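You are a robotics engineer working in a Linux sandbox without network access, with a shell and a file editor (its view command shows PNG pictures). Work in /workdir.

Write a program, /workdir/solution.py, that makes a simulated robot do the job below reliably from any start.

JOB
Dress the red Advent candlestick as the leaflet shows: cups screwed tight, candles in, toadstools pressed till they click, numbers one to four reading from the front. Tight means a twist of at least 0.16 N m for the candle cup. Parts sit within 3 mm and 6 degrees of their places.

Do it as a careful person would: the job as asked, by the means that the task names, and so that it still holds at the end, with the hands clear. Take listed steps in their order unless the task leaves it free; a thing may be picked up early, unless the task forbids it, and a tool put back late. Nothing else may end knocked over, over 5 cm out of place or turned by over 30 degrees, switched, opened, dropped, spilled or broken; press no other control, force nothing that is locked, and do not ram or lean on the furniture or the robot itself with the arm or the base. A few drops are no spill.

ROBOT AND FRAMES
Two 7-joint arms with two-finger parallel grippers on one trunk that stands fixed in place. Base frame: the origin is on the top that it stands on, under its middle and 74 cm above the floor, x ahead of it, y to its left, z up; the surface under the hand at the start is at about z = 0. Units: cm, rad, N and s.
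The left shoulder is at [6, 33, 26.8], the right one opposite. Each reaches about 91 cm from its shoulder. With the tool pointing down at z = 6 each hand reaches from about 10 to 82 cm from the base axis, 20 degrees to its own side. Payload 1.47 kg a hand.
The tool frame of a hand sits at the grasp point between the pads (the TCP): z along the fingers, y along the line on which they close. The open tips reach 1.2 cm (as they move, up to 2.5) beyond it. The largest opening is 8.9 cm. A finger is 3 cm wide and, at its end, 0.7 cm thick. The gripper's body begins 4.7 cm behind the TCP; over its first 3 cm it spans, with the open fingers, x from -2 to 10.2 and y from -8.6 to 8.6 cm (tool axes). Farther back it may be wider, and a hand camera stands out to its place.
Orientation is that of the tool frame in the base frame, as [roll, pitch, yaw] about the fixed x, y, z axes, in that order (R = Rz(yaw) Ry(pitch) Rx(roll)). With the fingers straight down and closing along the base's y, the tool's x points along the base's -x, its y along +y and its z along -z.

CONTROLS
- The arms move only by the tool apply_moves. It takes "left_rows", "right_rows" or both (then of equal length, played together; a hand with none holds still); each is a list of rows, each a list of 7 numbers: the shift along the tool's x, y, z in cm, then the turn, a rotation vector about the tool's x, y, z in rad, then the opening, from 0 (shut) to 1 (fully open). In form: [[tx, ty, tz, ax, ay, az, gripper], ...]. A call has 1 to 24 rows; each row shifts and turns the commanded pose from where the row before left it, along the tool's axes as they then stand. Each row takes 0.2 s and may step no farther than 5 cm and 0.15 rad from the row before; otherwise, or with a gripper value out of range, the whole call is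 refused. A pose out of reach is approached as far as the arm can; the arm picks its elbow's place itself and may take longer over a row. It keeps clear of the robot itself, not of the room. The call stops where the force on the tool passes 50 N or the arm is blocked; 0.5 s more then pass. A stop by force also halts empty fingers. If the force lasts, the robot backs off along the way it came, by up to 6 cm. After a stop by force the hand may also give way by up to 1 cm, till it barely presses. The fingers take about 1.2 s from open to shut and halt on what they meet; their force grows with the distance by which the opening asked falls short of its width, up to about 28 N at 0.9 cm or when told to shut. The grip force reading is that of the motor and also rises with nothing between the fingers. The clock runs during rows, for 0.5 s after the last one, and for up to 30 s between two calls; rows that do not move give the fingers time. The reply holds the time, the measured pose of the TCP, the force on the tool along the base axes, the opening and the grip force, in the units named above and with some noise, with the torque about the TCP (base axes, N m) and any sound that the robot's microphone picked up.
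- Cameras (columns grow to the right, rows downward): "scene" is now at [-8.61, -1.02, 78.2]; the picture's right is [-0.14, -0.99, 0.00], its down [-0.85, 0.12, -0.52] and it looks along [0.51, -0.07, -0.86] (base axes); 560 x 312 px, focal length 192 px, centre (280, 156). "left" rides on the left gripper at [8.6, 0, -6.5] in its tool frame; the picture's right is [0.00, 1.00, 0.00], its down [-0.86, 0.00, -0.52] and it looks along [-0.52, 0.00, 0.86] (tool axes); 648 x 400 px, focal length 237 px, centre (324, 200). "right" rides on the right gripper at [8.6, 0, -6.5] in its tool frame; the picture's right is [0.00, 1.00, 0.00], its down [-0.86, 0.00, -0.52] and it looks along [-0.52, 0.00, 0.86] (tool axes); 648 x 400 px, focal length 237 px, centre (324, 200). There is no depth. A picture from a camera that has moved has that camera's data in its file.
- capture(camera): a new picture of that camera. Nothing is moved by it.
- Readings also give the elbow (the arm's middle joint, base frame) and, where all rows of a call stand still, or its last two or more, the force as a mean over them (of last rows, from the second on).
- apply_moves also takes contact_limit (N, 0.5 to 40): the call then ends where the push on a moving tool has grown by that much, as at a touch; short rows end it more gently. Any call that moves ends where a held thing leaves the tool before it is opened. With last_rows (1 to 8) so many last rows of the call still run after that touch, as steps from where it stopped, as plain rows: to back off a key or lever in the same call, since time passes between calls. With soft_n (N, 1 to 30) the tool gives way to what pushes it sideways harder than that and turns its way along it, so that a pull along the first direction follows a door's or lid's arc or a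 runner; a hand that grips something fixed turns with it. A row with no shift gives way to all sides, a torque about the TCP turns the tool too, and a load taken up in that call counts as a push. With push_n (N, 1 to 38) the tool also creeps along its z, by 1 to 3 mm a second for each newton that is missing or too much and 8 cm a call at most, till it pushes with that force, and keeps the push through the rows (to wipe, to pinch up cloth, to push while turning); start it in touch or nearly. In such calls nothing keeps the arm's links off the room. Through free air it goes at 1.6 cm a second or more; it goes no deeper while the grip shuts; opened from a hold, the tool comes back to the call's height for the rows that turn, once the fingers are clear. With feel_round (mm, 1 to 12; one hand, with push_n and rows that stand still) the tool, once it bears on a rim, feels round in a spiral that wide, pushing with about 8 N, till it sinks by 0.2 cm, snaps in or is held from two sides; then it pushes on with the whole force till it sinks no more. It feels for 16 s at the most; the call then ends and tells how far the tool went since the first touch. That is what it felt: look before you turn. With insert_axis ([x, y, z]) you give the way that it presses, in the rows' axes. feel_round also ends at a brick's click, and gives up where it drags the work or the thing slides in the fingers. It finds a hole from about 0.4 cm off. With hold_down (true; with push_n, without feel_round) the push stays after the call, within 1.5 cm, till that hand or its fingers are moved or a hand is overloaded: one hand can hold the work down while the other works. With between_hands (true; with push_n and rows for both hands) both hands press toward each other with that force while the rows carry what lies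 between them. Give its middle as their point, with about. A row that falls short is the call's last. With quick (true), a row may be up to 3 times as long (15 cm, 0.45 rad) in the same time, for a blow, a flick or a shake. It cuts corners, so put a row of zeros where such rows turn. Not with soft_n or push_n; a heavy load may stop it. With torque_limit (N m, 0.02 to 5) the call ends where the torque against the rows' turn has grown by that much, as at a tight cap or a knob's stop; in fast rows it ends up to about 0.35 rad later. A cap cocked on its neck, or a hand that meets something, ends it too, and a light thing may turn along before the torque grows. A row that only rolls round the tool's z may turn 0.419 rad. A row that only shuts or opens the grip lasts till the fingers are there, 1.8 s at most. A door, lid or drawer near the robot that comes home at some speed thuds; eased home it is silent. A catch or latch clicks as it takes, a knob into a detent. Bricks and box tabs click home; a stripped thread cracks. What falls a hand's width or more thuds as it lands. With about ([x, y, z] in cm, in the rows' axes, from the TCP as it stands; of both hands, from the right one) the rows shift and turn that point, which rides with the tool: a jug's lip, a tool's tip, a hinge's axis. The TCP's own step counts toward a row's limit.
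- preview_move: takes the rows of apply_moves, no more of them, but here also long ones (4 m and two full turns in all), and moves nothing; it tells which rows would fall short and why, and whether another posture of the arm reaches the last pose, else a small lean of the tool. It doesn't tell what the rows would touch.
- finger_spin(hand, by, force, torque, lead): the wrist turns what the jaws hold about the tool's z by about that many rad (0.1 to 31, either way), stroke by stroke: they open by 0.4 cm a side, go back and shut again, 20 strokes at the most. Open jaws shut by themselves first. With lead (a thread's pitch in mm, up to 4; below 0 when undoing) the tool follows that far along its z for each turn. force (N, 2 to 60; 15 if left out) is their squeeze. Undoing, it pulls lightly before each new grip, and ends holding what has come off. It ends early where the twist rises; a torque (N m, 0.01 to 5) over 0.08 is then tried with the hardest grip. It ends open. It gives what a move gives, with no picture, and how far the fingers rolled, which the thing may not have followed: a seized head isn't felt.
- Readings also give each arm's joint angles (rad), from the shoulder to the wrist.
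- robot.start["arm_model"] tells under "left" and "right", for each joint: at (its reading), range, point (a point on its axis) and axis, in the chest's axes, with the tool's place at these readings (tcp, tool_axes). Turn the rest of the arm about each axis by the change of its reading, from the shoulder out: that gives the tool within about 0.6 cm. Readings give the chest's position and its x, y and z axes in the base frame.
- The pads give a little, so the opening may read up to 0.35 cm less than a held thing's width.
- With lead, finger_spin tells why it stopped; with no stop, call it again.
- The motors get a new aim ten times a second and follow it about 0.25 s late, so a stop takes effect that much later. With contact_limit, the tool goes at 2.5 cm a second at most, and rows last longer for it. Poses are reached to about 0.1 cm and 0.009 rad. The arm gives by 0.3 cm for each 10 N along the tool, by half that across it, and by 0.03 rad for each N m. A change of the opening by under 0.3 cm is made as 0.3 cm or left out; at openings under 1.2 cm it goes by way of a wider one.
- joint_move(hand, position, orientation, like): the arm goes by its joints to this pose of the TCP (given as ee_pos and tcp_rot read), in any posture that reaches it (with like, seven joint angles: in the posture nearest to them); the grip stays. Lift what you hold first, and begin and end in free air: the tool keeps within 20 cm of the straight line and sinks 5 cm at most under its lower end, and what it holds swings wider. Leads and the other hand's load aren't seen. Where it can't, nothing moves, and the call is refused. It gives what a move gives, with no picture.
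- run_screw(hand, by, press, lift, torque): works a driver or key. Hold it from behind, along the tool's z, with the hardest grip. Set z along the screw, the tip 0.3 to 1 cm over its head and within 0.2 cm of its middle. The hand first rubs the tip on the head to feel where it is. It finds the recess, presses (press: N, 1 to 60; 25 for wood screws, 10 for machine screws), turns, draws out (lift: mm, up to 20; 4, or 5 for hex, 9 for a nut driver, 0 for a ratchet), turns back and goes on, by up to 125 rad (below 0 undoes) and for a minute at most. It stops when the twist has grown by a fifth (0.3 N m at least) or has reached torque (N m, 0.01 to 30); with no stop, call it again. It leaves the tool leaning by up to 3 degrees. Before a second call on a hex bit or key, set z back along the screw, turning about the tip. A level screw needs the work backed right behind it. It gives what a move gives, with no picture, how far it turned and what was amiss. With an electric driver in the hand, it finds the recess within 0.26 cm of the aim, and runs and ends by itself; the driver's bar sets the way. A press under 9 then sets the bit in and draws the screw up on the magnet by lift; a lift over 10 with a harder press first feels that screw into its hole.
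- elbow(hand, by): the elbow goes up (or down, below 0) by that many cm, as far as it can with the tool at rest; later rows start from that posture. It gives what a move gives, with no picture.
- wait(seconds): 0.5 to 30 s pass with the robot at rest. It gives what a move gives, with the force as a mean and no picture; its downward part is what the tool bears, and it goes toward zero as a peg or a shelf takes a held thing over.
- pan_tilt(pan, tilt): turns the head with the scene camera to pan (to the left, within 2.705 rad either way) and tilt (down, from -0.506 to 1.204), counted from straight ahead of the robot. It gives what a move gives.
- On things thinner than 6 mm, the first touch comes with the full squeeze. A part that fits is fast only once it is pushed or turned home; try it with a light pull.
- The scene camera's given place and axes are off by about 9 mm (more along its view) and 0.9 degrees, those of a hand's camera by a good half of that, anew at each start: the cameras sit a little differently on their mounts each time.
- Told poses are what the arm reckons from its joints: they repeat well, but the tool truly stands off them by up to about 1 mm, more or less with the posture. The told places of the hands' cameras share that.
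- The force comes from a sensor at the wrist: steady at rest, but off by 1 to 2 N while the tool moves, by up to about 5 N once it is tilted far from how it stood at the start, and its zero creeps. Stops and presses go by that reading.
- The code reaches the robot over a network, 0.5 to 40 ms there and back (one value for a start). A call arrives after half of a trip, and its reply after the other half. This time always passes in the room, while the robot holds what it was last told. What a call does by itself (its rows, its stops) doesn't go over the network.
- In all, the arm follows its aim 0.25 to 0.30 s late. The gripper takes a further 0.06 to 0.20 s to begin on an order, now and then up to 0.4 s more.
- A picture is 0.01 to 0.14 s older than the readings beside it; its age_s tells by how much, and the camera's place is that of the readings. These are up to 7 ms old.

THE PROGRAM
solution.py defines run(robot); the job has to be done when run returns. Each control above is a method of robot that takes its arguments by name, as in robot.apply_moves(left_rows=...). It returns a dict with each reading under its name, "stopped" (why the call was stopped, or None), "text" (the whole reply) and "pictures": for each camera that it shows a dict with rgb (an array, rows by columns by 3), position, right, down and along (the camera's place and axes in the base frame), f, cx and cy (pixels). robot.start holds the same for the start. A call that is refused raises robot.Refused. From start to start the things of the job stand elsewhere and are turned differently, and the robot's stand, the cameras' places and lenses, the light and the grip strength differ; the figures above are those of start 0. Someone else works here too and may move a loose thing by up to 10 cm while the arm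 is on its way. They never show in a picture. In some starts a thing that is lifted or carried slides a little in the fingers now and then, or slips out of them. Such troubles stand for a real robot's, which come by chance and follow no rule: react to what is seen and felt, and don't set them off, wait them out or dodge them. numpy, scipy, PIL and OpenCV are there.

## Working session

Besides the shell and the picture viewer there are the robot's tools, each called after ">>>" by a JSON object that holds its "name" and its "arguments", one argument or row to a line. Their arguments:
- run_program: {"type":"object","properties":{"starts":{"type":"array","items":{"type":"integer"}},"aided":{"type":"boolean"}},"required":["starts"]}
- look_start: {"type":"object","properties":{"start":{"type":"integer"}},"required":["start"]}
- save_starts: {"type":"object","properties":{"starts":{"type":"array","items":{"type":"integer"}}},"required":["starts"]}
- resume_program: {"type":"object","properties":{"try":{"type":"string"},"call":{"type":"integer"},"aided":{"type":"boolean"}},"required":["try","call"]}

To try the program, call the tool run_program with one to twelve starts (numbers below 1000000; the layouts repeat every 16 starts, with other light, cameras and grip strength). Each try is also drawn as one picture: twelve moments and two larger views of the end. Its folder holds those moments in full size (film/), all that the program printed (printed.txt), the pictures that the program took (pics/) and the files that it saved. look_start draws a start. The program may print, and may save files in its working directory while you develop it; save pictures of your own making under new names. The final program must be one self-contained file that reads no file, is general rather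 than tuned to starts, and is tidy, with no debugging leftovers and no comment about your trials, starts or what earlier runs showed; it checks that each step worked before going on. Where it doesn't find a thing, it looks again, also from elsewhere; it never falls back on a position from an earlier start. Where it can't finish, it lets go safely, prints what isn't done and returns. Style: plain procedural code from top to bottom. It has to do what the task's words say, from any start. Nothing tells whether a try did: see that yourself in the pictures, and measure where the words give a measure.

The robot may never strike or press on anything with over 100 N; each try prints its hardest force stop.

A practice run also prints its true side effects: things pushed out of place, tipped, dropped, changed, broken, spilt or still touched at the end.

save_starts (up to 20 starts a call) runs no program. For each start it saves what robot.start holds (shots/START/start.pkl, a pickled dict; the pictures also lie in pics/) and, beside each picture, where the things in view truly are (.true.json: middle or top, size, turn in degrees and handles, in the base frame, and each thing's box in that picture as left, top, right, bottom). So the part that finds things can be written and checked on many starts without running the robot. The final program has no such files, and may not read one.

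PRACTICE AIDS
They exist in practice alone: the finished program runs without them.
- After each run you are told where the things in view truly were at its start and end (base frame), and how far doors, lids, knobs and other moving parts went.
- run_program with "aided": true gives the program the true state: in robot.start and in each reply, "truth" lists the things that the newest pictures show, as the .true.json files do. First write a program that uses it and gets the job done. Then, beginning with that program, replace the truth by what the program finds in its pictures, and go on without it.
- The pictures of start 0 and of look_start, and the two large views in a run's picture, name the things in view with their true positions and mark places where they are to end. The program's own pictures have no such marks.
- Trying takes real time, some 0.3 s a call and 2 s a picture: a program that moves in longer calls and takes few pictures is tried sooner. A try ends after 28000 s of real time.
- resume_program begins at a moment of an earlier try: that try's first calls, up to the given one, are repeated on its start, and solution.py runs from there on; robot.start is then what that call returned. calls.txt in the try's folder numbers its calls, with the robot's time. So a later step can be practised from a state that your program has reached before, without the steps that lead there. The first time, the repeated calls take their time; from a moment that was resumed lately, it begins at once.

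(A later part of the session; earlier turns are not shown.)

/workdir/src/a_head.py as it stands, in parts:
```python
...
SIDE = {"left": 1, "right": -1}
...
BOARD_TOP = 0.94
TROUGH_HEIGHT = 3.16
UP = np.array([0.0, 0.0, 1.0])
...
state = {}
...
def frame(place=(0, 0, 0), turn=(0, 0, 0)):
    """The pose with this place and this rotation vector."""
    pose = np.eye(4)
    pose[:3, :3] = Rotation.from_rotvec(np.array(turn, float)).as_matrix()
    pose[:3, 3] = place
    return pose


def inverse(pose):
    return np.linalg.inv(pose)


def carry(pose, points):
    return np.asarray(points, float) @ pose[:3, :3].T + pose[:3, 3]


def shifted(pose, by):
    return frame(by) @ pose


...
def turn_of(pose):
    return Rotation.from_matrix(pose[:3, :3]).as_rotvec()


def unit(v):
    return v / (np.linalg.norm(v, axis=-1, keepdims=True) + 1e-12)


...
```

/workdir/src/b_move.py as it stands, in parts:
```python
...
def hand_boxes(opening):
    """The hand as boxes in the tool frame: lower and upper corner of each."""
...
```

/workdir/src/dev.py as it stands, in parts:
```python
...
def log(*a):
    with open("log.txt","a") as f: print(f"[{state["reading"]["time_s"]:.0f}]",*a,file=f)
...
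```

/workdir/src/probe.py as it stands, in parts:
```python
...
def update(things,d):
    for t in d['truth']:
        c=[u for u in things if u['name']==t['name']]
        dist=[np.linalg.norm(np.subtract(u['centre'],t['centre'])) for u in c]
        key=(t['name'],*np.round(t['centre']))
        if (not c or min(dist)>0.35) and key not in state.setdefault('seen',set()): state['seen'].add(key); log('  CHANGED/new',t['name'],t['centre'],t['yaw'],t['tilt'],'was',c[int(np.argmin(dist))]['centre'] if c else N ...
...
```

View /workdir/v/a.png

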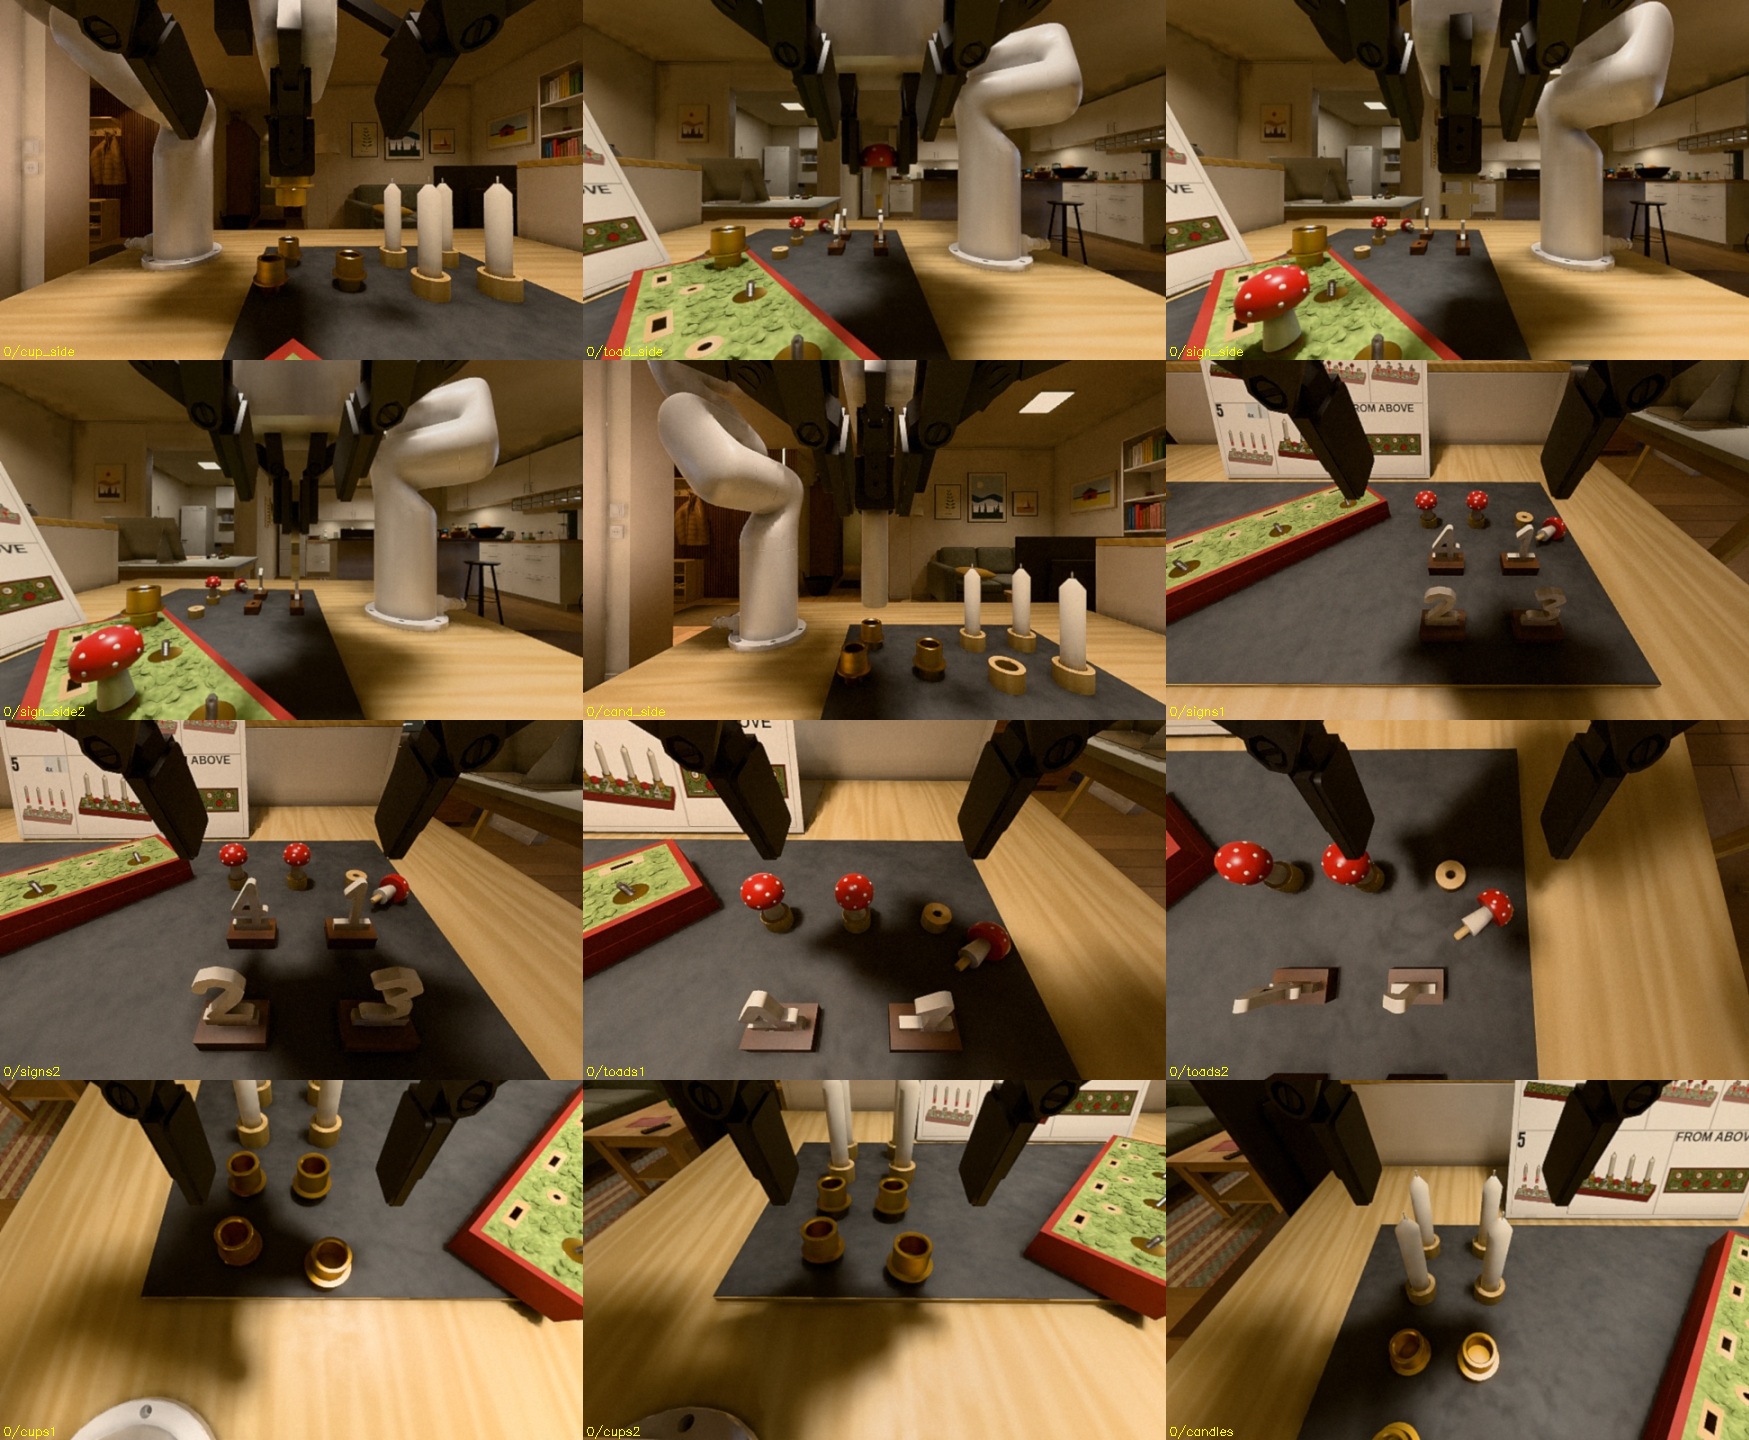

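```bash
cd /workdir && cat > src/c_shapes.py <<'EOF'


# ---------------------------------------------------------------- what the things look like

def circle(x, y, radius, count=16):
    angles = np.arange(count) * 2 * np.pi / count
    return np.column_stack([x + radius * np.cos(angles), y + radius * np.sin(angles)])


def rectangle(x, y, half_x, half_y):
    return np.array([x, y]) + np.array([[-1, -1], [1, -1], [1, 1], [-1, 1]]) * [half_x, half_y]


def along_sides(polygon, step):
    """Evenly spread points on a closed polygon, with the direction of its side at each."""
    points, directions = [], []
    for a, b in zip(polygon, np.roll(polygon, -1, axis=0)):
        count = max(1, round(np.linalg.norm(b - a) / step))
        points += [a + (b - a) * (k + 0.5) / count for k in range(count)]
        directions += [unit(b - a)] * count
    return np.array(points), np.array(directions)


def corners(polygon):
    sides = unit(np.roll(polygon, -1, axis=0) - polygon)
    return polygon[(sides * np.roll(sides, 1, axis=0)).sum(1) < 0.85]


def stencil(polygons):
    """The filled polygons, at 40 pixels a cm, with their origin in column 120 of row 20."""
    filled = np.zeros((540, 240), np.uint8)
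    return cv2.fillPoly(filled, [np.int32(np.round(p * 40 + [120, 20])) for p in polygons], 1)


def turned_shape(profile):
    """A round part, from its radii and heights counted anticlockwise."""
    profile = np.array(profile, float)
    edges, tangents, skin, normals = [], [], [], []
    for radius, height in corners(profile):
        if radius > 0.2:
            ring = circle(0, 0, 1, int(radius * 21))
            edges.append(np.insert(radius * ring, 2, height, axis=1))
            tangents.append(np.insert(ring[:, ::-1] * [-1, 1], 2, 0, axis=1))
    ring = circle(0, 0, 1, 48)
    for (radius, height), (outward, upward) in zip(*along_sides(profile, 0.22)):
        if radius > 0.2 and upward > 0.05:
            skin.append(np.insert(radius * ring, 2, height, axis=1))
            normals.append(np.insert(upward * ring, 2, -outward, axis=1))
    return {"edges": np.concatenate(edges), "tangents": np.concatenate(tangents), "skin": np.concatenate(skin),
            "normals": np.concatenate(normals), "solid": stencil([profile]), "round": True}


def sawn_shape(polygons):
    """A sign, from its outlines in x and z."""
    polygons = [np.array(p, float) for p in polygons]
    edges, tangents = [], []
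    for polygon in polygons:
        points, directions = along_sides(polygon, 0.35)
        for face in (-0.3, 0.3):
            edges += [np.insert(points, 1, face, axis=1), np.insert(corners(polygon), 1, face / 3, axis=1)]
            tangents += [np.insert(directions, 1, 0, axis=1), np.tile([0, 1, 0], (len(corners(polygon)), 1))]
    return {"edges": np.concatenate(edges), "tangents": np.concatenate(tangents), "solid": stencil(polygons), "round": False}


def trough_shape():
    """The borders of the moss, each with the moss on its left."""
    borders = [rectangle(0, 0, 16.3, 4.3)]
    borders += [circle(x, y, 1.2)[::-1] for x, y in STUDS] + [circle(x, y, 0.8, 14)[::-1] for x, y in HOLES]
    borders += [rectangle(x, y, 1.6, 0.62)[::-1] for x, y in SLOTS]
    points, directions = (np.concatenate(a) for a in zip(*[along_sides(b, 0.5) for b in borders]))
    return {"edges": np.insert(points, 2, 0, axis=1), "tangents": np.insert(directions, 2, 0, axis=1)}


STUDS = [(x, 2.0) for x in (-12.6, -4.2, 4.2, 12.6)]
HOLES = [(x, -1.2) for x in (-8.4, 0.0, 8.4)]
SLOTS = [(x, -3.0) for x in (-12.6, -4.2, 4.2, 12.6)]
DOME = [(1.5 * np.cos(a), 3.6 + 1.4 * np.sin(a)) for a in np.linspace(0, np.pi / 2, 10)]
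SHAPES = {
    "trough": trough_shape(),
    "cup": turned_shape([(0, 0), (1.2, 0), (1.2, 1.3), (2.0, 1.3), (2.0, 1.45), (1.5, 1.45), (1.5, 3.8), (1.15, 3.8),
                         (1.15, 1.6), (0, 1.6)]),
    "toadstool": turned_shape([(0, 0), (0.29, 0), (0.29, 1.2), (0.7, 1.2), (0.55, 3.3), (1.5, 3.3), *DOME]),
    "candle": turned_shape([(0, 0), (1.1, 0), (1.1, 10.0), (0.3, 11.1), (0, 11.1)]),
}
EOF
cat > src/d_see.py <<'EOF'


# ---------------------------------------------------------------- pictures

def view_of(picture, name):
    """A picture with what is needed to match outlines in it."""
    rgb = picture["rgb"].astype(np.float32)
    told = np.eye(4)
    told[:3] = np.column_stack([picture[key] for key in ("right", "down", "along", "position")])
    light = np.log(cv2.GaussianBlur(rgb, (0, 0), 0.7) + 14)
    slope = (cv2.Sobel(light, -1, 1, 0) + 1j * cv2.Sobel(light, -1, 0, 1)) / 8
    doubled = (slope ** 2).sum(2)
    doubled /= abs(doubled) + 0.045 ** 2
    view = {"camera": name, "told": told, "f": picture["f"], "centre": np.array([picture["cx"], picture["cy"]]) - 0.5,
            "rgb": rgb, "field": np.dstack([doubled.real, doubled.imag]).astype(np.float32),
            "open": np.ones(rgb.shape[:2], np.float32)}
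    return view


def hide_fingers(view, pose, opening):
    for box in hand_boxes(opening)[4:]:
        points = carry(pose, np.stack(np.meshgrid(*box.T), -1).reshape(-1, 3))
        cv2.fillConvexPoly(view["open"], cv2.convexHull(np.int32(project(view, points))), 0)
    view["open"] = cv2.erode(view["open"], np.ones((5, 5)))
    view["field"] *= view["open"][..., None]


def camera(view):
    return view["told"] @ state["mount"][view["camera"]]


def project(view, points):
    local = carry(inverse(camera(view)), points)
    return view["f"] * local[..., :2] / np.maximum(local[..., 2:], 0.5) + view["centre"]


def on_level(view, pixels, height):
    """Where the rays through the pixels meet a level plane."""
    eye = camera(view)
    rays = np.insert((pixels - view["centre"]) / view["f"], 2, 1, axis=-1) @ eye[:3, :3].T
    return eye[:3, 3] + rays * (height - eye[2, 3]) / rays[..., 2:]


def sample(image, pixels):
    return cv2.remap(image, np.atleast_3d(pixels).astype(np.float32), None, cv2.INTER_LINEAR)


# ---------------------------------------------------------------- matching outlines

def outline(kind, pose, view, floor=-np.inf):
    """The points of a thing that show as edges above the height floor, and the direction across the edge at each."""
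    shape, eye = SHAPES[kind], carry(inverse(pose), camera(view)[:3, 3])
    points = shape["edges"]
    across = unit(np.cross(eye - points, shape["tangents"]))
    if "skin" in shape:
        grazing = abs((unit(eye - shape["skin"]) * shape["normals"]).sum(1)) < 0.066
        points, across = np.r_[points, shape["skin"][grazing]], np.r_[across, shape["normals"][grazing]]
    if "solid" in shape:
        x, y, z = (points[:, None] + unit(eye - points)[:, None] * np.geomspace(0.12, 6, 40)[:, None]).T
        spot = np.stack([np.hypot(x, y) if shape["round"] else x, z], -1) * 40 + [120, 20]
        inside = sample(cv2.erode(shape["solid"], np.ones((3, 3))), spot) & (shape["round"] | (abs(y) < 0.28))
        points, across = points[~inside.any(0)], across[~inside.any(0)]
    points, across = carry(pose, points), across @ pose[:3, :3].T
    return points[points[:, 2] > floor], across[points[:, 2] > floor]


def agreement(kind, pose, views, shifts, floor, blur):
    """For each shift of the pose, the share of the outline that lies along edges in the pictures."""
    total, seen = np.zeros(len(shifts)), np.zeros(len(shifts))
    for view in views:
        points, across = outline(kind, shifted(pose, shifts.mean(0)), view, floor)
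        pick = slice(None, None, 1 + int(len(points) * blur / 120))
        pixels = project(view, points[pick] + (shifts - shifts.mean(0))[:, None])
        if blur not in view:
            view[blur] = np.dstack([cv2.GaussianBlur(view["field"], (0, 0), blur), view["open"]])
        flat = unit(across[pick] @ camera(view)[:3, :2])
        weights = np.column_stack([flat[:, 0] ** 2 - flat[:, 1] ** 2, 2 * flat[:, 0] * flat[:, 1]])
        found = sample(view[blur], pixels)
        total += (found[..., :2] * weights).sum(2).mean(1)
        seen += found[..., 2].mean(1)
    return total / np.maximum(seen, 0.5 * len(views))


def gaps(kind, pose, view, reach, floor=-np.inf):
    """Outline points that have an edge within reach pixels: place, pixels per cm of shift, and gap in pixels."""
    points, across = outline(kind, pose, view, floor)
    eye = camera(view)
    flat = across @ eye[:3, :2]
    steps = np.arange(-reach - 1.5, reach + 1.51, 0.25)
    pixels = project(view, points)[:, None] + steps[:, None] * unit(flat)[:, None]
    colours = sample(view["rgb"], pixels)
    change = gaussian_filter1d(colours, 2.5, axis=1, order=1) * 4 / (colours.mean((1, 2), keepdims=True) + 12)
    if kind == "trough":
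        change = change[..., 1] - change[..., 0]
    else:
        change = np.linalg.norm(change, axis=2)
    before, middle, after = change[:, 5:-7], change[:, 6:-6], change[:, 7:-5]
    peaks = np.where((middle >= before) & (middle > after), middle, 0) / (1 + (steps[6:-6] / reach) ** 2)
    rows, best = np.arange(len(points)), peaks.argmax(1)
    a, b, c = before[rows, best], middle[rows, best], after[rows, best]
    gap = steps[6:-6][best] + 0.125 * (a - c) / np.minimum(a - 2 * b + c, -1e-6)
    good = (peaks[rows, best] > 0.035) & (sample(view["open"], pixels).min(1) > 0.99)
    scale = view["f"] / np.maximum((points - eye[:3, 3]) @ eye[:3, 2], 0.5) / np.linalg.norm(flat, axis=1)
    return points[good], (across * scale[:, None])[good], gap[good]


def slopes(points, across, pivot):
    """How the gaps change with a shift and a turn about the pivot, in the pivot's axes."""
    return np.column_stack([across @ pivot[:3, :3], np.cross(points - pivot[:3, 3], across) @ pivot[:3, :3]])


def solve(slope, gap, reach, drift, spread):
    """A robust least squares step; drift is the way gone so far and spread what is likely of it."""
    step = np.zeros(len(spread))
    for _ in range(4):
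        weights = 1 / (1 + ((gap - slope @ step) / max(0.45, reach / 4)) ** 2)
        firmness = 1 / np.maximum(spread, 1e-5) ** 2
        step = np.linalg.solve(slope.T * weights @ slope + np.diag(firmness), slope.T * weights @ gap - firmness * drift)
    return step


def refine(kind, pose, views, spread, floor=-np.inf, reaches=(3, 2, 1.5, 1.5), axes=np.eye(4)):
    """Fits the pose to the pictures; spread tells how far it may shift along and turn about the axes."""
    drift = np.zeros(6)
    for reach in reaches:
        points, across, gap = (np.concatenate(a) for a in zip(*[gaps(kind, pose, v, reach, floor) for v in views]))
        pivot = axes.copy()
        pivot[:3, 3] = carry(pose, SHAPES[kind]["edges"].mean(0))
        step = solve(slopes(points, across, pivot), gap, reach, drift, np.array(spread))
        pose, drift = pivot @ frame(step[:3], step[3:]) @ inverse(pivot) @ pose, drift + step
    return pose


def match(kind, pose, views, floor=-np.inf):
    return agreement(kind, pose, views, np.zeros((1, 3)), floor, 0.5)[0]


def grid(reach, step):
    ticks = np.arange(-reach, reach + 0.001, step)
    return np.stack(np.meshgrid(ticks, ticks, [0]), -1).reshape(-1, 3)


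def best_shift(kind, poses, views, shifts, floor=-np.inf, blur=1.5):
    scores = np.array([agreement(kind, pose, views, shifts, floor, blur) for pose in poses])
    which, where = np.unravel_index(scores.argmax(), scores.shape)
    return shifted(poses[which], shifts[where])


# ---------------------------------------------------------------- the trough

def largest_patch(view, mask, height):
    """Pose and size of the rectangle round the largest patch of the mask, its long side along x."""
    patches = cv2.findContours(np.uint8(mask), cv2.RETR_EXTERNAL, cv2.CHAIN_APPROX_NONE)[0]
    if not patches:
        return np.eye(4), np.zeros(2)
    border = on_level(view, max(patches, key=cv2.contourArea)[:, 0], height)
    (x, y), size, degrees = cv2.minAreaRect(np.float32(border[:, :2]))
    return frame([x, y, height], np.radians(degrees + 90 * (size[0] < size[1])) * UP), np.sort(size)[::-1]


def moss_in(view):
    red, green, blue = cv2.GaussianBlur(view["rgb"], (0, 0), 1).transpose(2, 0, 1)
    return largest_patch(view, (green > 0.97 * red) & (green > 1.35 * blue + 8), BOARD_TOP + TROUGH_HEIGHT)


def trough_near(rough, views, reach):
    turns = [frame(turn=(a + half) * UP) for a in np.radians([-4, -2, 0, 2, 4]) for half in (0, np.pi)]
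    return best_shift("trough", [rough @ turn for turn in turns], views, grid(reach, 0.25), blur=2.5)


def calibrate(hand, views, rough):
    """Finds how the hand's camera sits on its mount, from pictures of the trough taken from several sides."""
    fits = [trough_near(rough, [view], 2.5) for view in views]
    pose = max(fits, key=lambda fit: sum(fit[:3, 0] @ other[:3, 0] for other in fits))
    own = [refine("trough", best_shift("trough", [pose], [v], grid(1.5, 0.25), blur=2.5), [v], [2, 2, 2, 0.1, 0.1, 0.1],
                  reaches=(8, 6, 4, 3, 2)) for v in views]
    drift, spread = np.zeros(12), np.array([5, 5, 0.5, 0.1, 0.1, 0.5, 0.6, 0.6, 0.6, 0.02, 0.02, 0.02])
    marks = []
    for view, fit in zip(views, own):
        points, across, gap = gaps("trough", fit, view, 2)
        plane = unit(across) @ camera(view)[:3, :3]
        on_edge = carry(inverse(camera(view)), points + across * (gap / (across ** 2).sum(1))[:, None])
        marks.append((carry(inverse(fit), points), unit(plane - on_edge * ((plane * on_edge).sum(1) / (on_edge ** 2).sum(1))[:, None])))
    for reach in (30, 8, 2, 2, 2):
        rows, gap = [], []
        for view, (local, plane) in zip(views, marks):
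            eye, points = camera(view), carry(pose, local)
            across = plane @ eye[:3, :3].T * view["f"] / np.linalg.norm(points - eye[:3, 3], axis=1, keepdims=True)
            rows.append(np.column_stack([slopes(points, across, pose), -slopes(points, across, eye)]))
            gap.append(((eye[:3, 3] - points) * across).sum(1))
        step = solve(np.concatenate(rows), np.concatenate(gap), reach, drift, spread)
        pose, drift = pose @ frame(step[:3], step[3:6]), drift + step
        state["mount"][hand] = state["mount"][hand] @ frame(step[6:9], step[9:])
    return pose
EOF
cat > off.py <<'EOF'
import glob,pickle,time,sys,os
for f in ('a_head','b_move','c_shapes','d_see'): exec(open(f'/workdir/src/{f}.py').read())
np.set_printoptions(precision=3,suppress=True,linewidth=200)
RUNS={int(d.split('start')[1]):d for d in glob.glob('/workdir/runs/00[89]_start*')}
def load(f):
    d=pickle.load(open(f,'rb')); v=view_of(d['pic'],d['hand'])
    if d['hand']!='scene': hide_fingers(v,d['tool'],d['opening'])
    v.update(truth=d['truth'],tool=d['tool'],opening=d['opening'],file=f); return v
def loads(s,pat): return [load(f) for f in sorted(glob.glob(f'{RUNS[s]}/*{pat}*.pkl'))]
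def reset(): state['mount']={k:np.eye(4) for k in ('left','right','scene')}
def usecal(s): state['mount']=pickle.load(open('/workdir/cals.pkl','rb'))[s][0]
def true_pose(t): return frame(t['centre'],[0,0,np.radians(t['yaw'])])@frame([0,0,-t['size'][2]/2])
def draw(view,items,sc=2,box=None,gamma=0.7):
    im=(255*(view['rgb']/255)**gamma).astype(np.uint8)[...,::-1].copy(); im[view['open']<.5]//=2; im[view['open']<.5]+=np.uint8([60,0,0])
    im=cv2.resize(im,None,fx=sc,fy=sc,interpolation=cv2.INTER_CUBIC)
    for it in items:
        p,_=outline(it[0],it[1],view,*it[2:3])
        for q in project(view,p): cv2.circle(im,tuple(np.int32(np.round(((q+.5)*sc-.5)))),0 if sc<4 else 1,(255,255,0),-1)
    if box is not None:
        c=project(view,box[0]); im=cv2.getRectSubPix(im,(box[1]*sc,box[1]*sc),tuple(map(float,c*sc)))
    return np.ascontiguousarray(im[::-1,::-1]) if view['camera']!='scene' else im
def mont(out,ims,cols):
    H=max(i.shape[0] for i in ims); W=max(i.shape[1] for i in ims)
    ims=[cv2.copyMakeBorder(i,0,H-i.shape[0],0,W-i.shape[1],0) for i in ims]
    while len(ims)%cols: ims.append(np.zeros_like(ims[0]))
    cv2.imwrite(out,np.vstack([np.hstack(ims[i:i+cols]) for i in range(0,len(ims),cols)]))
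EOF
cat > t_cal.py <<'EOF'
from off import *
out={}
for s in sorted(RUNS):
    reset(); sc=loads(s,'scene')[0]; rough,size=moss_in(sc)
    t=[t for t in sc['truth'] if 'trough' in t['name']][0]
    print(s,t['centre'],t['yaw'],t['tilt'],'rough',rough[:2,3],round(np.degrees(turn_of(rough)[2])),size); T={}
    for h in SIDE:
        vs=loads(s,'cal_'+h); t0=time.time(); P=calibrate(h,vs,rough); T[h]=P
        r=[gaps('trough',P,v,2)[2] for v in vs]; M=state['mount'][h]
        print('   ',h[0],P[:3,3],np.degrees(Rotation.from_matrix(P[:3,:3]).as_euler('ZXY')).round(1),M[:3,3].round(2),turn_of(M),[(len(a),float(round(1.48*np.median(abs(a)),2))) for a in r],round(match('trough',P,vs),2),round(time.time()-t0,1))
    out[s]=(state['mount'],T)
pickle.dump(out,open('cals.pkl','wb'))
EOF
python t_cal.py
```

```text
1 [33.6, 8.9, 3.1] 123.0 0 rough [33.188  8.467] 124 [31.77   7.134]
    l [33.669  8.947  4.106] [123.3  -0.2   0. ] [0.56 0.18 0.29] [0.008 0.008 0.   ] [(317, 0.16), (305, 0.19), (329, 0.15)] 0.87 0.1
    r [33.667  8.875  4.097] [122.7  -0.1   0.1] [ 0.2   0.23 -0.41] [-0.004  0.002  0.009] [(293, 0.21), (311, 0.18), (295, 0.19)] 0.86 0.1
2 [19.9, 0.2, 3.1] -101.0 0 rough [19.925  1.103] 80 [31.88   7.418]
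    l [19.904  0.156  4.093] [-100.6   -0.4   -0.1] [-0.27 -0.16  0.02] [-0.015  0.005 -0.007] [(316, 0.33), (308, 0.31), (297, 0.27)] 0.85 0.1
    r [19.901  0.119  3.984] [-101.    -0.1   -0. ] [-0.06  0.01  0.2 ] [ 0.007 -0.01   0.004] [(320, 0.21), (302, 0.23), (314, 0.2)] 0.87 0.1
3 [20.7, -7.2, 3.1] -75.0 0 rough [19.674 -8.156] 104 [31.505  7.234]
    l [20.666 -7.19   3.824] [-76.2  -0.1   0.1] [ 0.33  0.52 -0.25] [ 0.009 -0.01   0.009] [(318, 0.24), (311, 0.27), (303, 0.23)] 0.85 0.1
    r [20.642 -7.182  4.092] [-75.7  -0.6   0.1] [ 0.33 -0.15  0.29] [0.001 0.003 0.013] [(300, 0.28), (319, 0.23), (289, 0.3)] 0.86 0.1
4 [28.9, -0.3, 2.9] -176.0 0 rough [30.094 -1.431] 4 [31.247  7.252]
    l [28.822 -0.367  4.037] [-176.6   -0.2    0.4] [0.3  0.21 0.39] [-0.003  0.008 -0.002] [(313, 0.17), (327, 0.15), (312, 0.2)] 0.88 0.1
    r [28.916 -0.376  4.067] [-176.     0.     0.5] [-0.37  0.01 -0.5 ] [ 0.005  0.002 -0.   ] [(321, 0.21), (319, 0.18), (274, 0.17)] 0.87 0.1
5 [18.8, 5.3, 3.1] 77.0 0 rough [19.526  6.528] 76 [30.874  7.083]
    l [18.735  5.369  4.073] [76.9 -0.  -0. ] [0.3  0.67 1.16] [-0.001  0.001 -0.002] [(300, 0.14), (303, 0.21), (311, 0.16)] 0.86 0.1
    r [18.821  5.422  4.156] [76.7  0.  -0.2] [-0.21  0.11  1.78] [-0.007 -0.002 -0.009] [(306, 0.3), (264, 0.24), (224, 0.19)] 0.84 0.1
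6 [31.0, 5.7, 3.1] -73.0 0 rough [31.642  5.878] 108 [31.061  6.748]
    l [30.97   5.685  4.059] [-72.7  -0.2   0. ] [-0.27  0.37  1.03] [-0.005  0.007 -0.009] [(329, 0.23), (305, 0.23), (316, 0.19)] 0.86 0.1
    r [31.034  5.675  4.107] [-73.5  -0.2  -0. ] [ 0.24 -0.15  0.44] [0.001 0.006 0.015] [(302, 0.26), (312, 0.26), (290, 0.17)] 0.86 0.1
7 [31.8, 0.3, 3.1] -20.0 0 rough [30.729 -0.788] 161 [30.917  7.546]
    l [31.827  0.288  4.078] [-20.   0.   0.] [-0.13  0.61  0.29] [-0.01  -0.005  0.006] [(304, 0.14), (317, 0.13), (301, 0.14)] 0.85 0.1
    r [31.825  0.254  4.192] [-19.9  -0.4  -0. ] [ 0.04  0.3  -0.33] [-0.007 -0.009 -0.004] [(304, 0.27), (334, 0.21), (303, 0.24)] 0.87 0.1
8 [25.2, -1.8, 3.1] -102.0 0 rough [25.528 -1.051] 78 [31.216  7.259]
    l [25.162 -1.826  4.101] [-102.2   -0.2   -0. ] [0.02 0.28 0.79] [0.006 0.004 0.006] [(303, 0.25), (311, 0.27), (298, 0.22)] 0.85 0.1
    r [25.216 -1.847  4.104] [-102.2   -0.1    0.1] [-0.46 -0.65 -0.86] [-0.001  0.004 -0.002] [(324, 0.22), (307, 0.2), (313, 0.21)] 0.88 0.1
9 [26.8, 6.2, 2.9] 152.0 1 rough [27.693  4.854] 152 [31.048  6.874]
    l [26.827  6.044  4.143] [151.6  -0.4   0.9] [-0.26  0.55  0.29] [-0.002 -0.003  0.004] [(293, 0.2), (299, 0.17), (298, 0.15)] 0.85 0.1
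    r [26.815  6.152  3.854] [152.   -0.    0.7] [ 0.63 -0.04  0.52] [0.004 0.002 0.009] [(310, 0.34), (317, 0.34), (311, 0.3)] 0.84 0.1
10 [32.5, 4.9, 3.1] -137.0 0 rough [32.939  4.584] 43 [31.088  7.335]
    l [32.51   4.864  4.126] [-136.6   -0.1   -0. ] [ 0.21  0.56 -0.73] [-0.011 -0.005 -0.005] [(321, 0.09), (321, 0.11), (317, 0.11)] 0.87 0.1
    r [32.549  4.875  4.095] [-136.     0.1    0.1] [ 0.35 -0.42  0.27] [ 0.005  0.007 -0.012] [(304, 0.31), (310, 0.34), (295, 0.29)] 0.83 0.1
11 [26.0, -3.9, 2.9] 163.0 1 rough [26.033 -3.513] 163 [30.832  6.891]
    l [26.004 -3.91   3.752] [162.4  -0.2   0.4] [-0.02 -0.23 -0.12] [-0.006 -0.013  0.007] [(321, 0.18), (315, 0.21), (323, 0.26)] 0.86 0.1
    r [25.945 -3.894  3.973] [163.3  -0.1   0.5] [0.4  0.   0.72] [-0.002  0.004 -0.008] [(311, 0.21), (333, 0.2), (308, 0.22)] 0.87 0.1
12 [23.3, 9.6, 3.1] -112.0 0 rough [22.103  9.596] 68 [30.463  6.888]
    l [23.347  9.663  4.16 ] [-111.1   -0.2    0. ] [-0.25 -0.03 -0.4 ] [-0.003  0.012 -0.01 ] [(300, 0.23), (318, 0.21), (297, 0.18)] 0.86 0.1
    r [23.401  9.626  4.062] [-111.9    0.1    0.1] [ 0.01 -0.01 -0.58] [0.005 0.001 0.008] [(306, 0.14), (318, 0.18), (302, 0.13)] 0.86 0.1
13 [26.3, 12.4, 3.1] 60.0 0 rough [27.127 13.25 ] 61 [31.087  7.108]
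    l [26.388 12.415  4.04 ] [60.8 -0.1  0. ] [0.26 0.47 0.66] [ 0.009  0.008 -0.002] [(292, 0.18), (313, 0.16), (261, 0.16)] 0.87 0.1
    r [26.283 12.512  4.062] [60.7 -0.1 -0.1] [-0.09 -0.08 -0.55] [ 0.002 -0.004 -0.007] [(303, 0.22), (319, 0.23), (307, 0.2)] 0.87 0.1
14 [33.5, -2.9, 3.1] 71.0 0 rough [32.088 -2.736] 71 [30.906  7.089]
    l [33.475 -2.944  4.102] [71.9 -0.1  0. ] [0.1  0.03 0.75] [-0.006  0.001 -0.01 ] [(290, 0.16), (308, 0.18), (304, 0.21)] 0.86 0.1
    r [33.458 -2.868  4.067] [71.  -0.1 -0. ] [ 0.28  0.36 -0.62] [-0.004 -0.006  0.001] [(328, 0.15), (305, 0.19), (334, 0.17)] 0.87 0.1
15 [15.3, 1.8, 2.6] 105.0 3 rough [15.432  2.699] 105 [31.022  6.984]
    l [15.192  1.795  3.785] [104.3  -2.7   1.1] [0.11 0.61 0.27] [0.005 0.006 0.008] [(305, 0.27), (306, 0.34), (290, 0.35)] 0.83 0.1
    r [15.196  1.761  3.588] [105.6  -2.5   1. ] [ 0.03  0.1  -0.57] [ 0.003  0.004 -0.006] [(319, 0.27), (315, 0.32), (323, 0.33)] 0.86 0.1
```

```bash
cd /workdir && cat > t_cal2.py <<'EOF'
from off import *
cals=pickle.load(open('cals.pkl','rb')); out={}
for s in sorted(RUNS):
    usecal(s); T=cals[s][1]; print(s)
    for h in SIDE:
        vs=[v for p in ('cal_','survey_','over_','hover_') for v in loads(s,p) if v['camera']==h]
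        P=T[h]; M0=state['mount'][h].copy(); obs=[]
        for v in vs:
            if len(gaps('trough',P,v,4)[0])<90: continue
            F=refine('trough',P,[v],[1,1,1,.05,.05,.05],reaches=(6,4,3,2))
            if match('trough',F,[v])<0.5: continue
            p,a,g=gaps('trough',F,v,2); n=unit(a@camera(v)[:3,:2]); obs.append((v,carry(inverse(F),p),project(v,p)+n*g[:,None],n,1.48*np.median(abs(g))))
        def res(x,sep=False):
            W=P@frame(x[:3],x[3:6]); r=[]
            for v,l,e,n,_ in obs:
                d=carry(inverse(v['told']@frame(x[6:9],x[9:12])),carry(W,l)); u=d[:,:2]/d[:,2:]
                if len(x)>12: q=u*(1+x[13]*(u**2).sum(1,keepdims=True))*v['f']*(1+x[12])+v['centre']+x[14:16]
                else: q=u*v['f']+v['centre']
                r.append(((q-e)*n).sum(1))
            return r if sep else np.concatenate(r)
        x0=np.r_[np.zeros(6),M0[:3,3],turn_of(M0)]
        a=least_squares(res,x0,loss='cauchy',f_scale=.5); b=least_squares(res,np.r_[a.x,0,0,0,0],loss='cauchy',f_scale=.5)
        W=P@frame(a.x[:3],a.x[3:6])
        print('  ',h[0],len(obs),'own %.2f all %.2f lens %.2f'%(np.median([o[4] for o in obs]),1.48*np.median(abs(a.fun)),1.48*np.median(abs(b.fun))),W[:3,3].round(2),np.degrees(Rotation.from_matrix(W[:3,:3]).as_euler('ZXY')).round(1),'dM',(a.x[6:12]-x0[6:]).round(3),'lens',b.x[12:].round(3),'f',obs[0][0]['f'])
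        state['mount'][h]=frame(a.x[6:9],a.x[9:12]); T[h]=W
    out[s]=(state['mount'],T)
pickle.dump(out,open('cals.pkl','wb'))
EOF
python t_cal2.py
```

```text
1
   l 27 own 0.15 all 0.24 lens 0.24 [33.67  8.95  4.05] [123.4  -0.    0. ] dM [-0.029 -0.054  0.047 -0.001  0.002 -0.003] lens [ 0.    -0.    -0.11  -0.062] f 236.7
   r 9 own 0.15 all 0.25 lens 0.23 [33.65  8.89  4.13] [123.4   0.    0.1] dM [-0.088 -0.048 -0.034 -0.002  0.004 -0.012] lens [ 0.001 -0.001  0.766 -0.26 ] f 236.7
2
   l 19 own 0.26 all 0.37 lens 0.36 [19.89  0.17  4.1 ] [-100.6   -0.3   -0. ] dM [ 0.054 -0.076 -0.035 -0.003 -0.002 -0.001] lens [ 0.003 -0.     0.222  0.458] f 236.7
   r 17 own 0.18 all 0.33 lens 0.31 [19.91  0.13  4.1 ] [-100.7   -0.2   -0.1] dM [-0.06  -0.01  -0.117 -0.002  0.002 -0.005] lens [ 0.003  0.    -0.763 -0.102] f 236.7
3
   l 21 own 0.20 all 0.50 lens 0.46 [20.68 -7.19  3.79] [-75.5  -0.1  -0. ] dM [-0.22  -0.036 -0.01  -0.001  0.01  -0.009] lens [-0.005 -0.004 -0.657 -1.391] f 236.7
   r 17 own 0.22 all 0.31 lens 0.30 [20.63 -7.16  4.11] [-75.4  -0.4  -0. ] dM [-0.102 -0.066 -0.015 -0.003  0.004 -0.004] lens [ 0.002  0.     0.028 -0.056] f 236.7
4
   l 20 own 0.16 all 0.28 lens 0.27 [28.8  -0.36  4.09] [-176.3    0.2    0.5] dM [-0.091  0.086 -0.089  0.003  0.004 -0.004] lens [0.005 0.    0.309 0.104] f 236.7
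   r 14 own 0.17 all 0.27 lens 0.24 [28.9  -0.38  4.  ] [-176.4   -0.     0.5] dM [ 0.08  -0.018  0.032 -0.    -0.003  0.007] lens [ 0.003 -0.     0.609  1.221] f 236.7
5
   l 27 own 0.17 all 0.27 lens 0.28 [18.73  5.37  4.06] [76.7  0.  -0. ] dM [-0.004 -0.022  0.008 -0.001 -0.     0.004] lens [ 0.001  0.    -0.114  0.592] f 236.7
   r 17 own 0.18 all 0.40 lens 0.38 [18.82  5.4   4.15] [76.6  0.1 -0.2] dM [ 0.041  0.014 -0.026  0.001 -0.002  0.   ] lens [-0.002 -0.002  0.708 -0.687] f 236.7
6
   l 21 own 0.17 all 0.28 lens 0.26 [30.96  5.68  4.06] [-73.   -0.1   0.1] dM [ 0.162  0.032  0.019  0.001 -0.006  0.003] lens [0.001 0.001 0.96  0.305] f 236.7
   r 10 own 0.20 all 0.31 lens 0.30 [31.04  5.67  4.09] [-73.1  -0.1  -0. ] dM [-0.081 -0.018  0.015 -0.     0.003 -0.006] lens [ 0.002 -0.    -0.805 -0.379] f 236.7
7
   l 20 own 0.13 all 0.22 lens 0.22 [31.83  0.28  4.06] [-19.5  -0.    0.1] dM [-0.083 -0.051  0.015 -0.002  0.004 -0.007] lens [0.002 0.    0.156 0.201] f 236.7
   r 17 own 0.20 all 0.34 lens 0.32 [31.82  0.25  4.09] [-19.7   0.1   0.1] dM [-0.018 -0.002  0.072  0.001  0.    -0.004] lens [ 0.001 -0.    -0.335  0.672] f 236.7
8
   l 21 own 0.19 all 0.30 lens 0.30 [25.15 -1.84  4.09] [-102.4   -0.2   -0. ] dM [-0.001 -0.061 -0.015 -0.002 -0.     0.003] lens [-0.001  0.     0.279  0.419] f 236.7
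   r 11 own 0.15 all 0.40 lens 0.40 [25.21 -1.83  4.09] [-102.2   -0.2    0.1] dM [ 0.129 -0.003 -0.045  0.    -0.005  0.002] lens [-0.007 -0.001  1.412 -1.362] f 236.7
9
   l 21 own 0.15 all 0.49 lens 0.49 [26.81  6.05  4.11] [151.6  -0.1   0.8] dM [-0.094 -0.072  0.011 -0.002  0.005  0.001] lens [ 0.005 -0.001 -0.363  0.167] f 236.7
   r 11 own 0.28 all 0.40 lens 0.39 [26.81  6.15  3.92] [151.8  -0.    0.6] dM [ 0.081  0.028 -0.072  0.    -0.004  0.002] lens [-0.001 -0.001 -0.105 -0.507] f 236.7
10
   l 22 own 0.12 all 0.17 lens 0.17 [32.51  4.87  4.15] [-136.7    0.    -0. ] dM [ 0.057 -0.007 -0.021 -0.001 -0.002  0.002] lens [-0.    -0.    -0.21   0.094] f 236.7
   r 15 own 0.27 all 0.41 lens 0.39 [32.53  4.86  4.1 ] [-136.8   -0.2    0.1] dM [ 0.169 -0.087  0.001 -0.004 -0.007  0.012] lens [ 0.001 -0.001  0.647 -0.535] f 236.7
11
   l 20 own 0.18 all 0.34 lens 0.31 [26.01 -3.89  3.59] [163.5  -0.2   0.5] dM [-0.158 -0.108  0.154 -0.002  0.008 -0.016] lens [ 0.    -0.     1.029 -0.398] f 236.7
   r 16 own 0.20 all 0.31 lens 0.30 [25.95 -3.91  3.91] [163.3  -0.2   0.5] dM [-0.004 -0.045  0.049 -0.001 -0.     0.002] lens [-0.002  0.    -0.474  0.368] f 236.7
12
   l 23 own 0.18 all 0.28 lens 0.29 [23.36  9.67  4.04] [-111.8   -0.3    0. ] dM [ 0.106 -0.13   0.091 -0.004 -0.005  0.01 ] lens [-0.     0.     0.047 -0.46 ] f 236.7
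   r 16 own 0.12 all 0.26 lens 0.25 [23.39  9.64  4.1 ] [-111.8    0.     0. ] dM [-0.007 -0.051 -0.044 -0.002  0.    -0.003] lens [-0.     0.     0.129 -0.047] f 236.7
13
   l 25 own 0.16 all 0.26 lens 0.25 [26.37 12.41  4.09] [60.2 -0.1  0. ] dM [ 0.135 -0.028 -0.078 -0.002 -0.005  0.009] lens [ 0.001 -0.     0.002  0.525] f 236.7
   r 14 own 0.17 all 0.35 lens 0.35 [26.29 12.5   4.1 ] [60.3  0.1 -0. ] dM [ 0.067 -0.043 -0.026 -0.002 -0.003  0.006] lens [-0.003 -0.    -0.263 -0.424] f 236.7
14
   l 18 own 0.17 all 0.23 lens 0.21 [33.47 -2.95  4.14] [71.2 -0.1  0. ] dM [ 0.123  0.02  -0.044 -0.    -0.005  0.01 ] lens [ 0.001 -0.    -0.097  0.862] f 236.7
   r 16 own 0.15 all 0.23 lens 0.22 [33.45 -2.87  4.12] [71.4 -0.  -0.1] dM [-0.059  0.032 -0.061  0.001  0.002 -0.007] lens [-0.003 -0.001  0.292 -0.324] f 236.7
15
   l 19 own 0.29 all 0.43 lens 0.40 [15.18  1.8   3.87] [104.6  -2.7   1.1] dM [ 0.028  0.047 -0.085  0.001 -0.001 -0.006] lens [ 0.003  0.001 -0.08   0.987] f 236.7
   r 16 own 0.22 all 0.38 lens 0.38 [15.21  1.78  3.59] [104.4  -2.4   1.1] dM [ 0.234 -0.105 -0.048 -0.005 -0.01   0.019] lens [ 0.002 -0.001 -0.649  0.563] f 236.7
```

```bash
cd /workdir && sed -i "s|return r if sep else np.concatenate(r)|return r if sep else np.r_[np.concatenate(r),np.ones(300)*3*(W[2,3]-{4:4.03,9:3.97,11:3.95,15:3.65}.get(s,4.1))]|" t_cal2.py && python t_cal2.py | awk '{print $1,$2,$4,$6,$9,$10,$11,$12}' | head -50 | paste - - - && cat > t_ov.py <<'EOF'
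from off import *
ims=[]
for s,pat,name,kind in [(10,'grip_cup','cup','cup'),(10,'hover_cup','cup','cup'),(10,'grip_toad','toadstool','toadstool'),(12,'hover_toad','toadstool','toadstool'),(10,'hover_advent','advent','candle'),(10,'grip_advent','advent','candle')]:
    usecal(s); v=loads(s,pat)[0]; items=[]
    for t in v['truth']:
        if name in t['name'] and t['tilt']<5:
            P=true_pose(t); P[2,3]={'cup':.94,'toadstool':1.14,'candle':.94}[kind]; items.append((kind,P))
    ims.append(draw(v,items,3)[100:900,500:1500])
mont('v/a.png',ims,2)
EOF
python t_ov.py
```

```text
1       	l 27 0.15 0.22 [33.67 8.95 4.08] [123.4	r 9 0.15 0.20 [33.66 8.89 4.1 ]
2       	l 19 0.25 0.35 [19.89 0.17 4.1 ]	r 17 0.17 0.30 [19.91 0.13 4.1 ]
3       	l 21 0.20 0.50 [20.7 -7.18 4.05] [-75.5	r 17 0.21 0.27 [20.63 -7.16 4.1 ]
4       	l 20 0.16 0.25 [28.8 -0.36 4.04] [-176.3	r 14 0.17 0.23 [28.9 -0.38 4.02] [-176.4
5       	l 27 0.16 0.25 [18.73 5.37 4.08] [76.7	r 17 0.18 0.36 [18.82 5.4 4.11] [76.6
6       	l 21 0.16 0.26 [30.97 5.68 4.08] [-73.	r 10 0.20 0.26 [31.04 5.67 4.1 ]
7       	l 20 0.13 0.20 [31.83 0.28 4.09] [-19.5	r 17 0.20 0.31 [31.82 0.25 4.1 ]
8       	l 21 0.19 0.28 [25.15 -1.84 4.1 ]	r 11 0.15 0.35 [25.21 -1.83 4.1 ]
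9       	l 21 0.15 0.47 [26.81 6.04 4. ]	r 12 0.28 0.36 [26.81 6.15 3.95] [151.8
10       	l 22 0.11 0.16 [32.51 4.87 4.12] [-136.7	r 15 0.27 0.36 [32.53 4.86 4.1 ]
11       	l 20 0.18 0.32 [26.03 -3.88 3.89] [163.5	r 16 0.20 0.29 [25.95 -3.91 3.93] [163.2
12       	l 25 0.18 0.27 [23.36 9.67 4.07] [-111.8	r 16 0.12 0.24 [23.39 9.64 4.1 ]
13       	l 25 0.16 0.25 [26.37 12.41 4.1 ]	r 14 0.16 0.31 [26.29 12.5 4.1 ]
14       	l 20 0.16 0.23 [33.46 -2.95 4.11] [71.2	r 18 0.15 0.22 [33.45 -2.88 4.1 ]
15       	l 19 0.28 0.41 [15.16 1.79 3.7 ]	r 17 0.22 0.37 [15.22 1.78 3.61] [104.4
```

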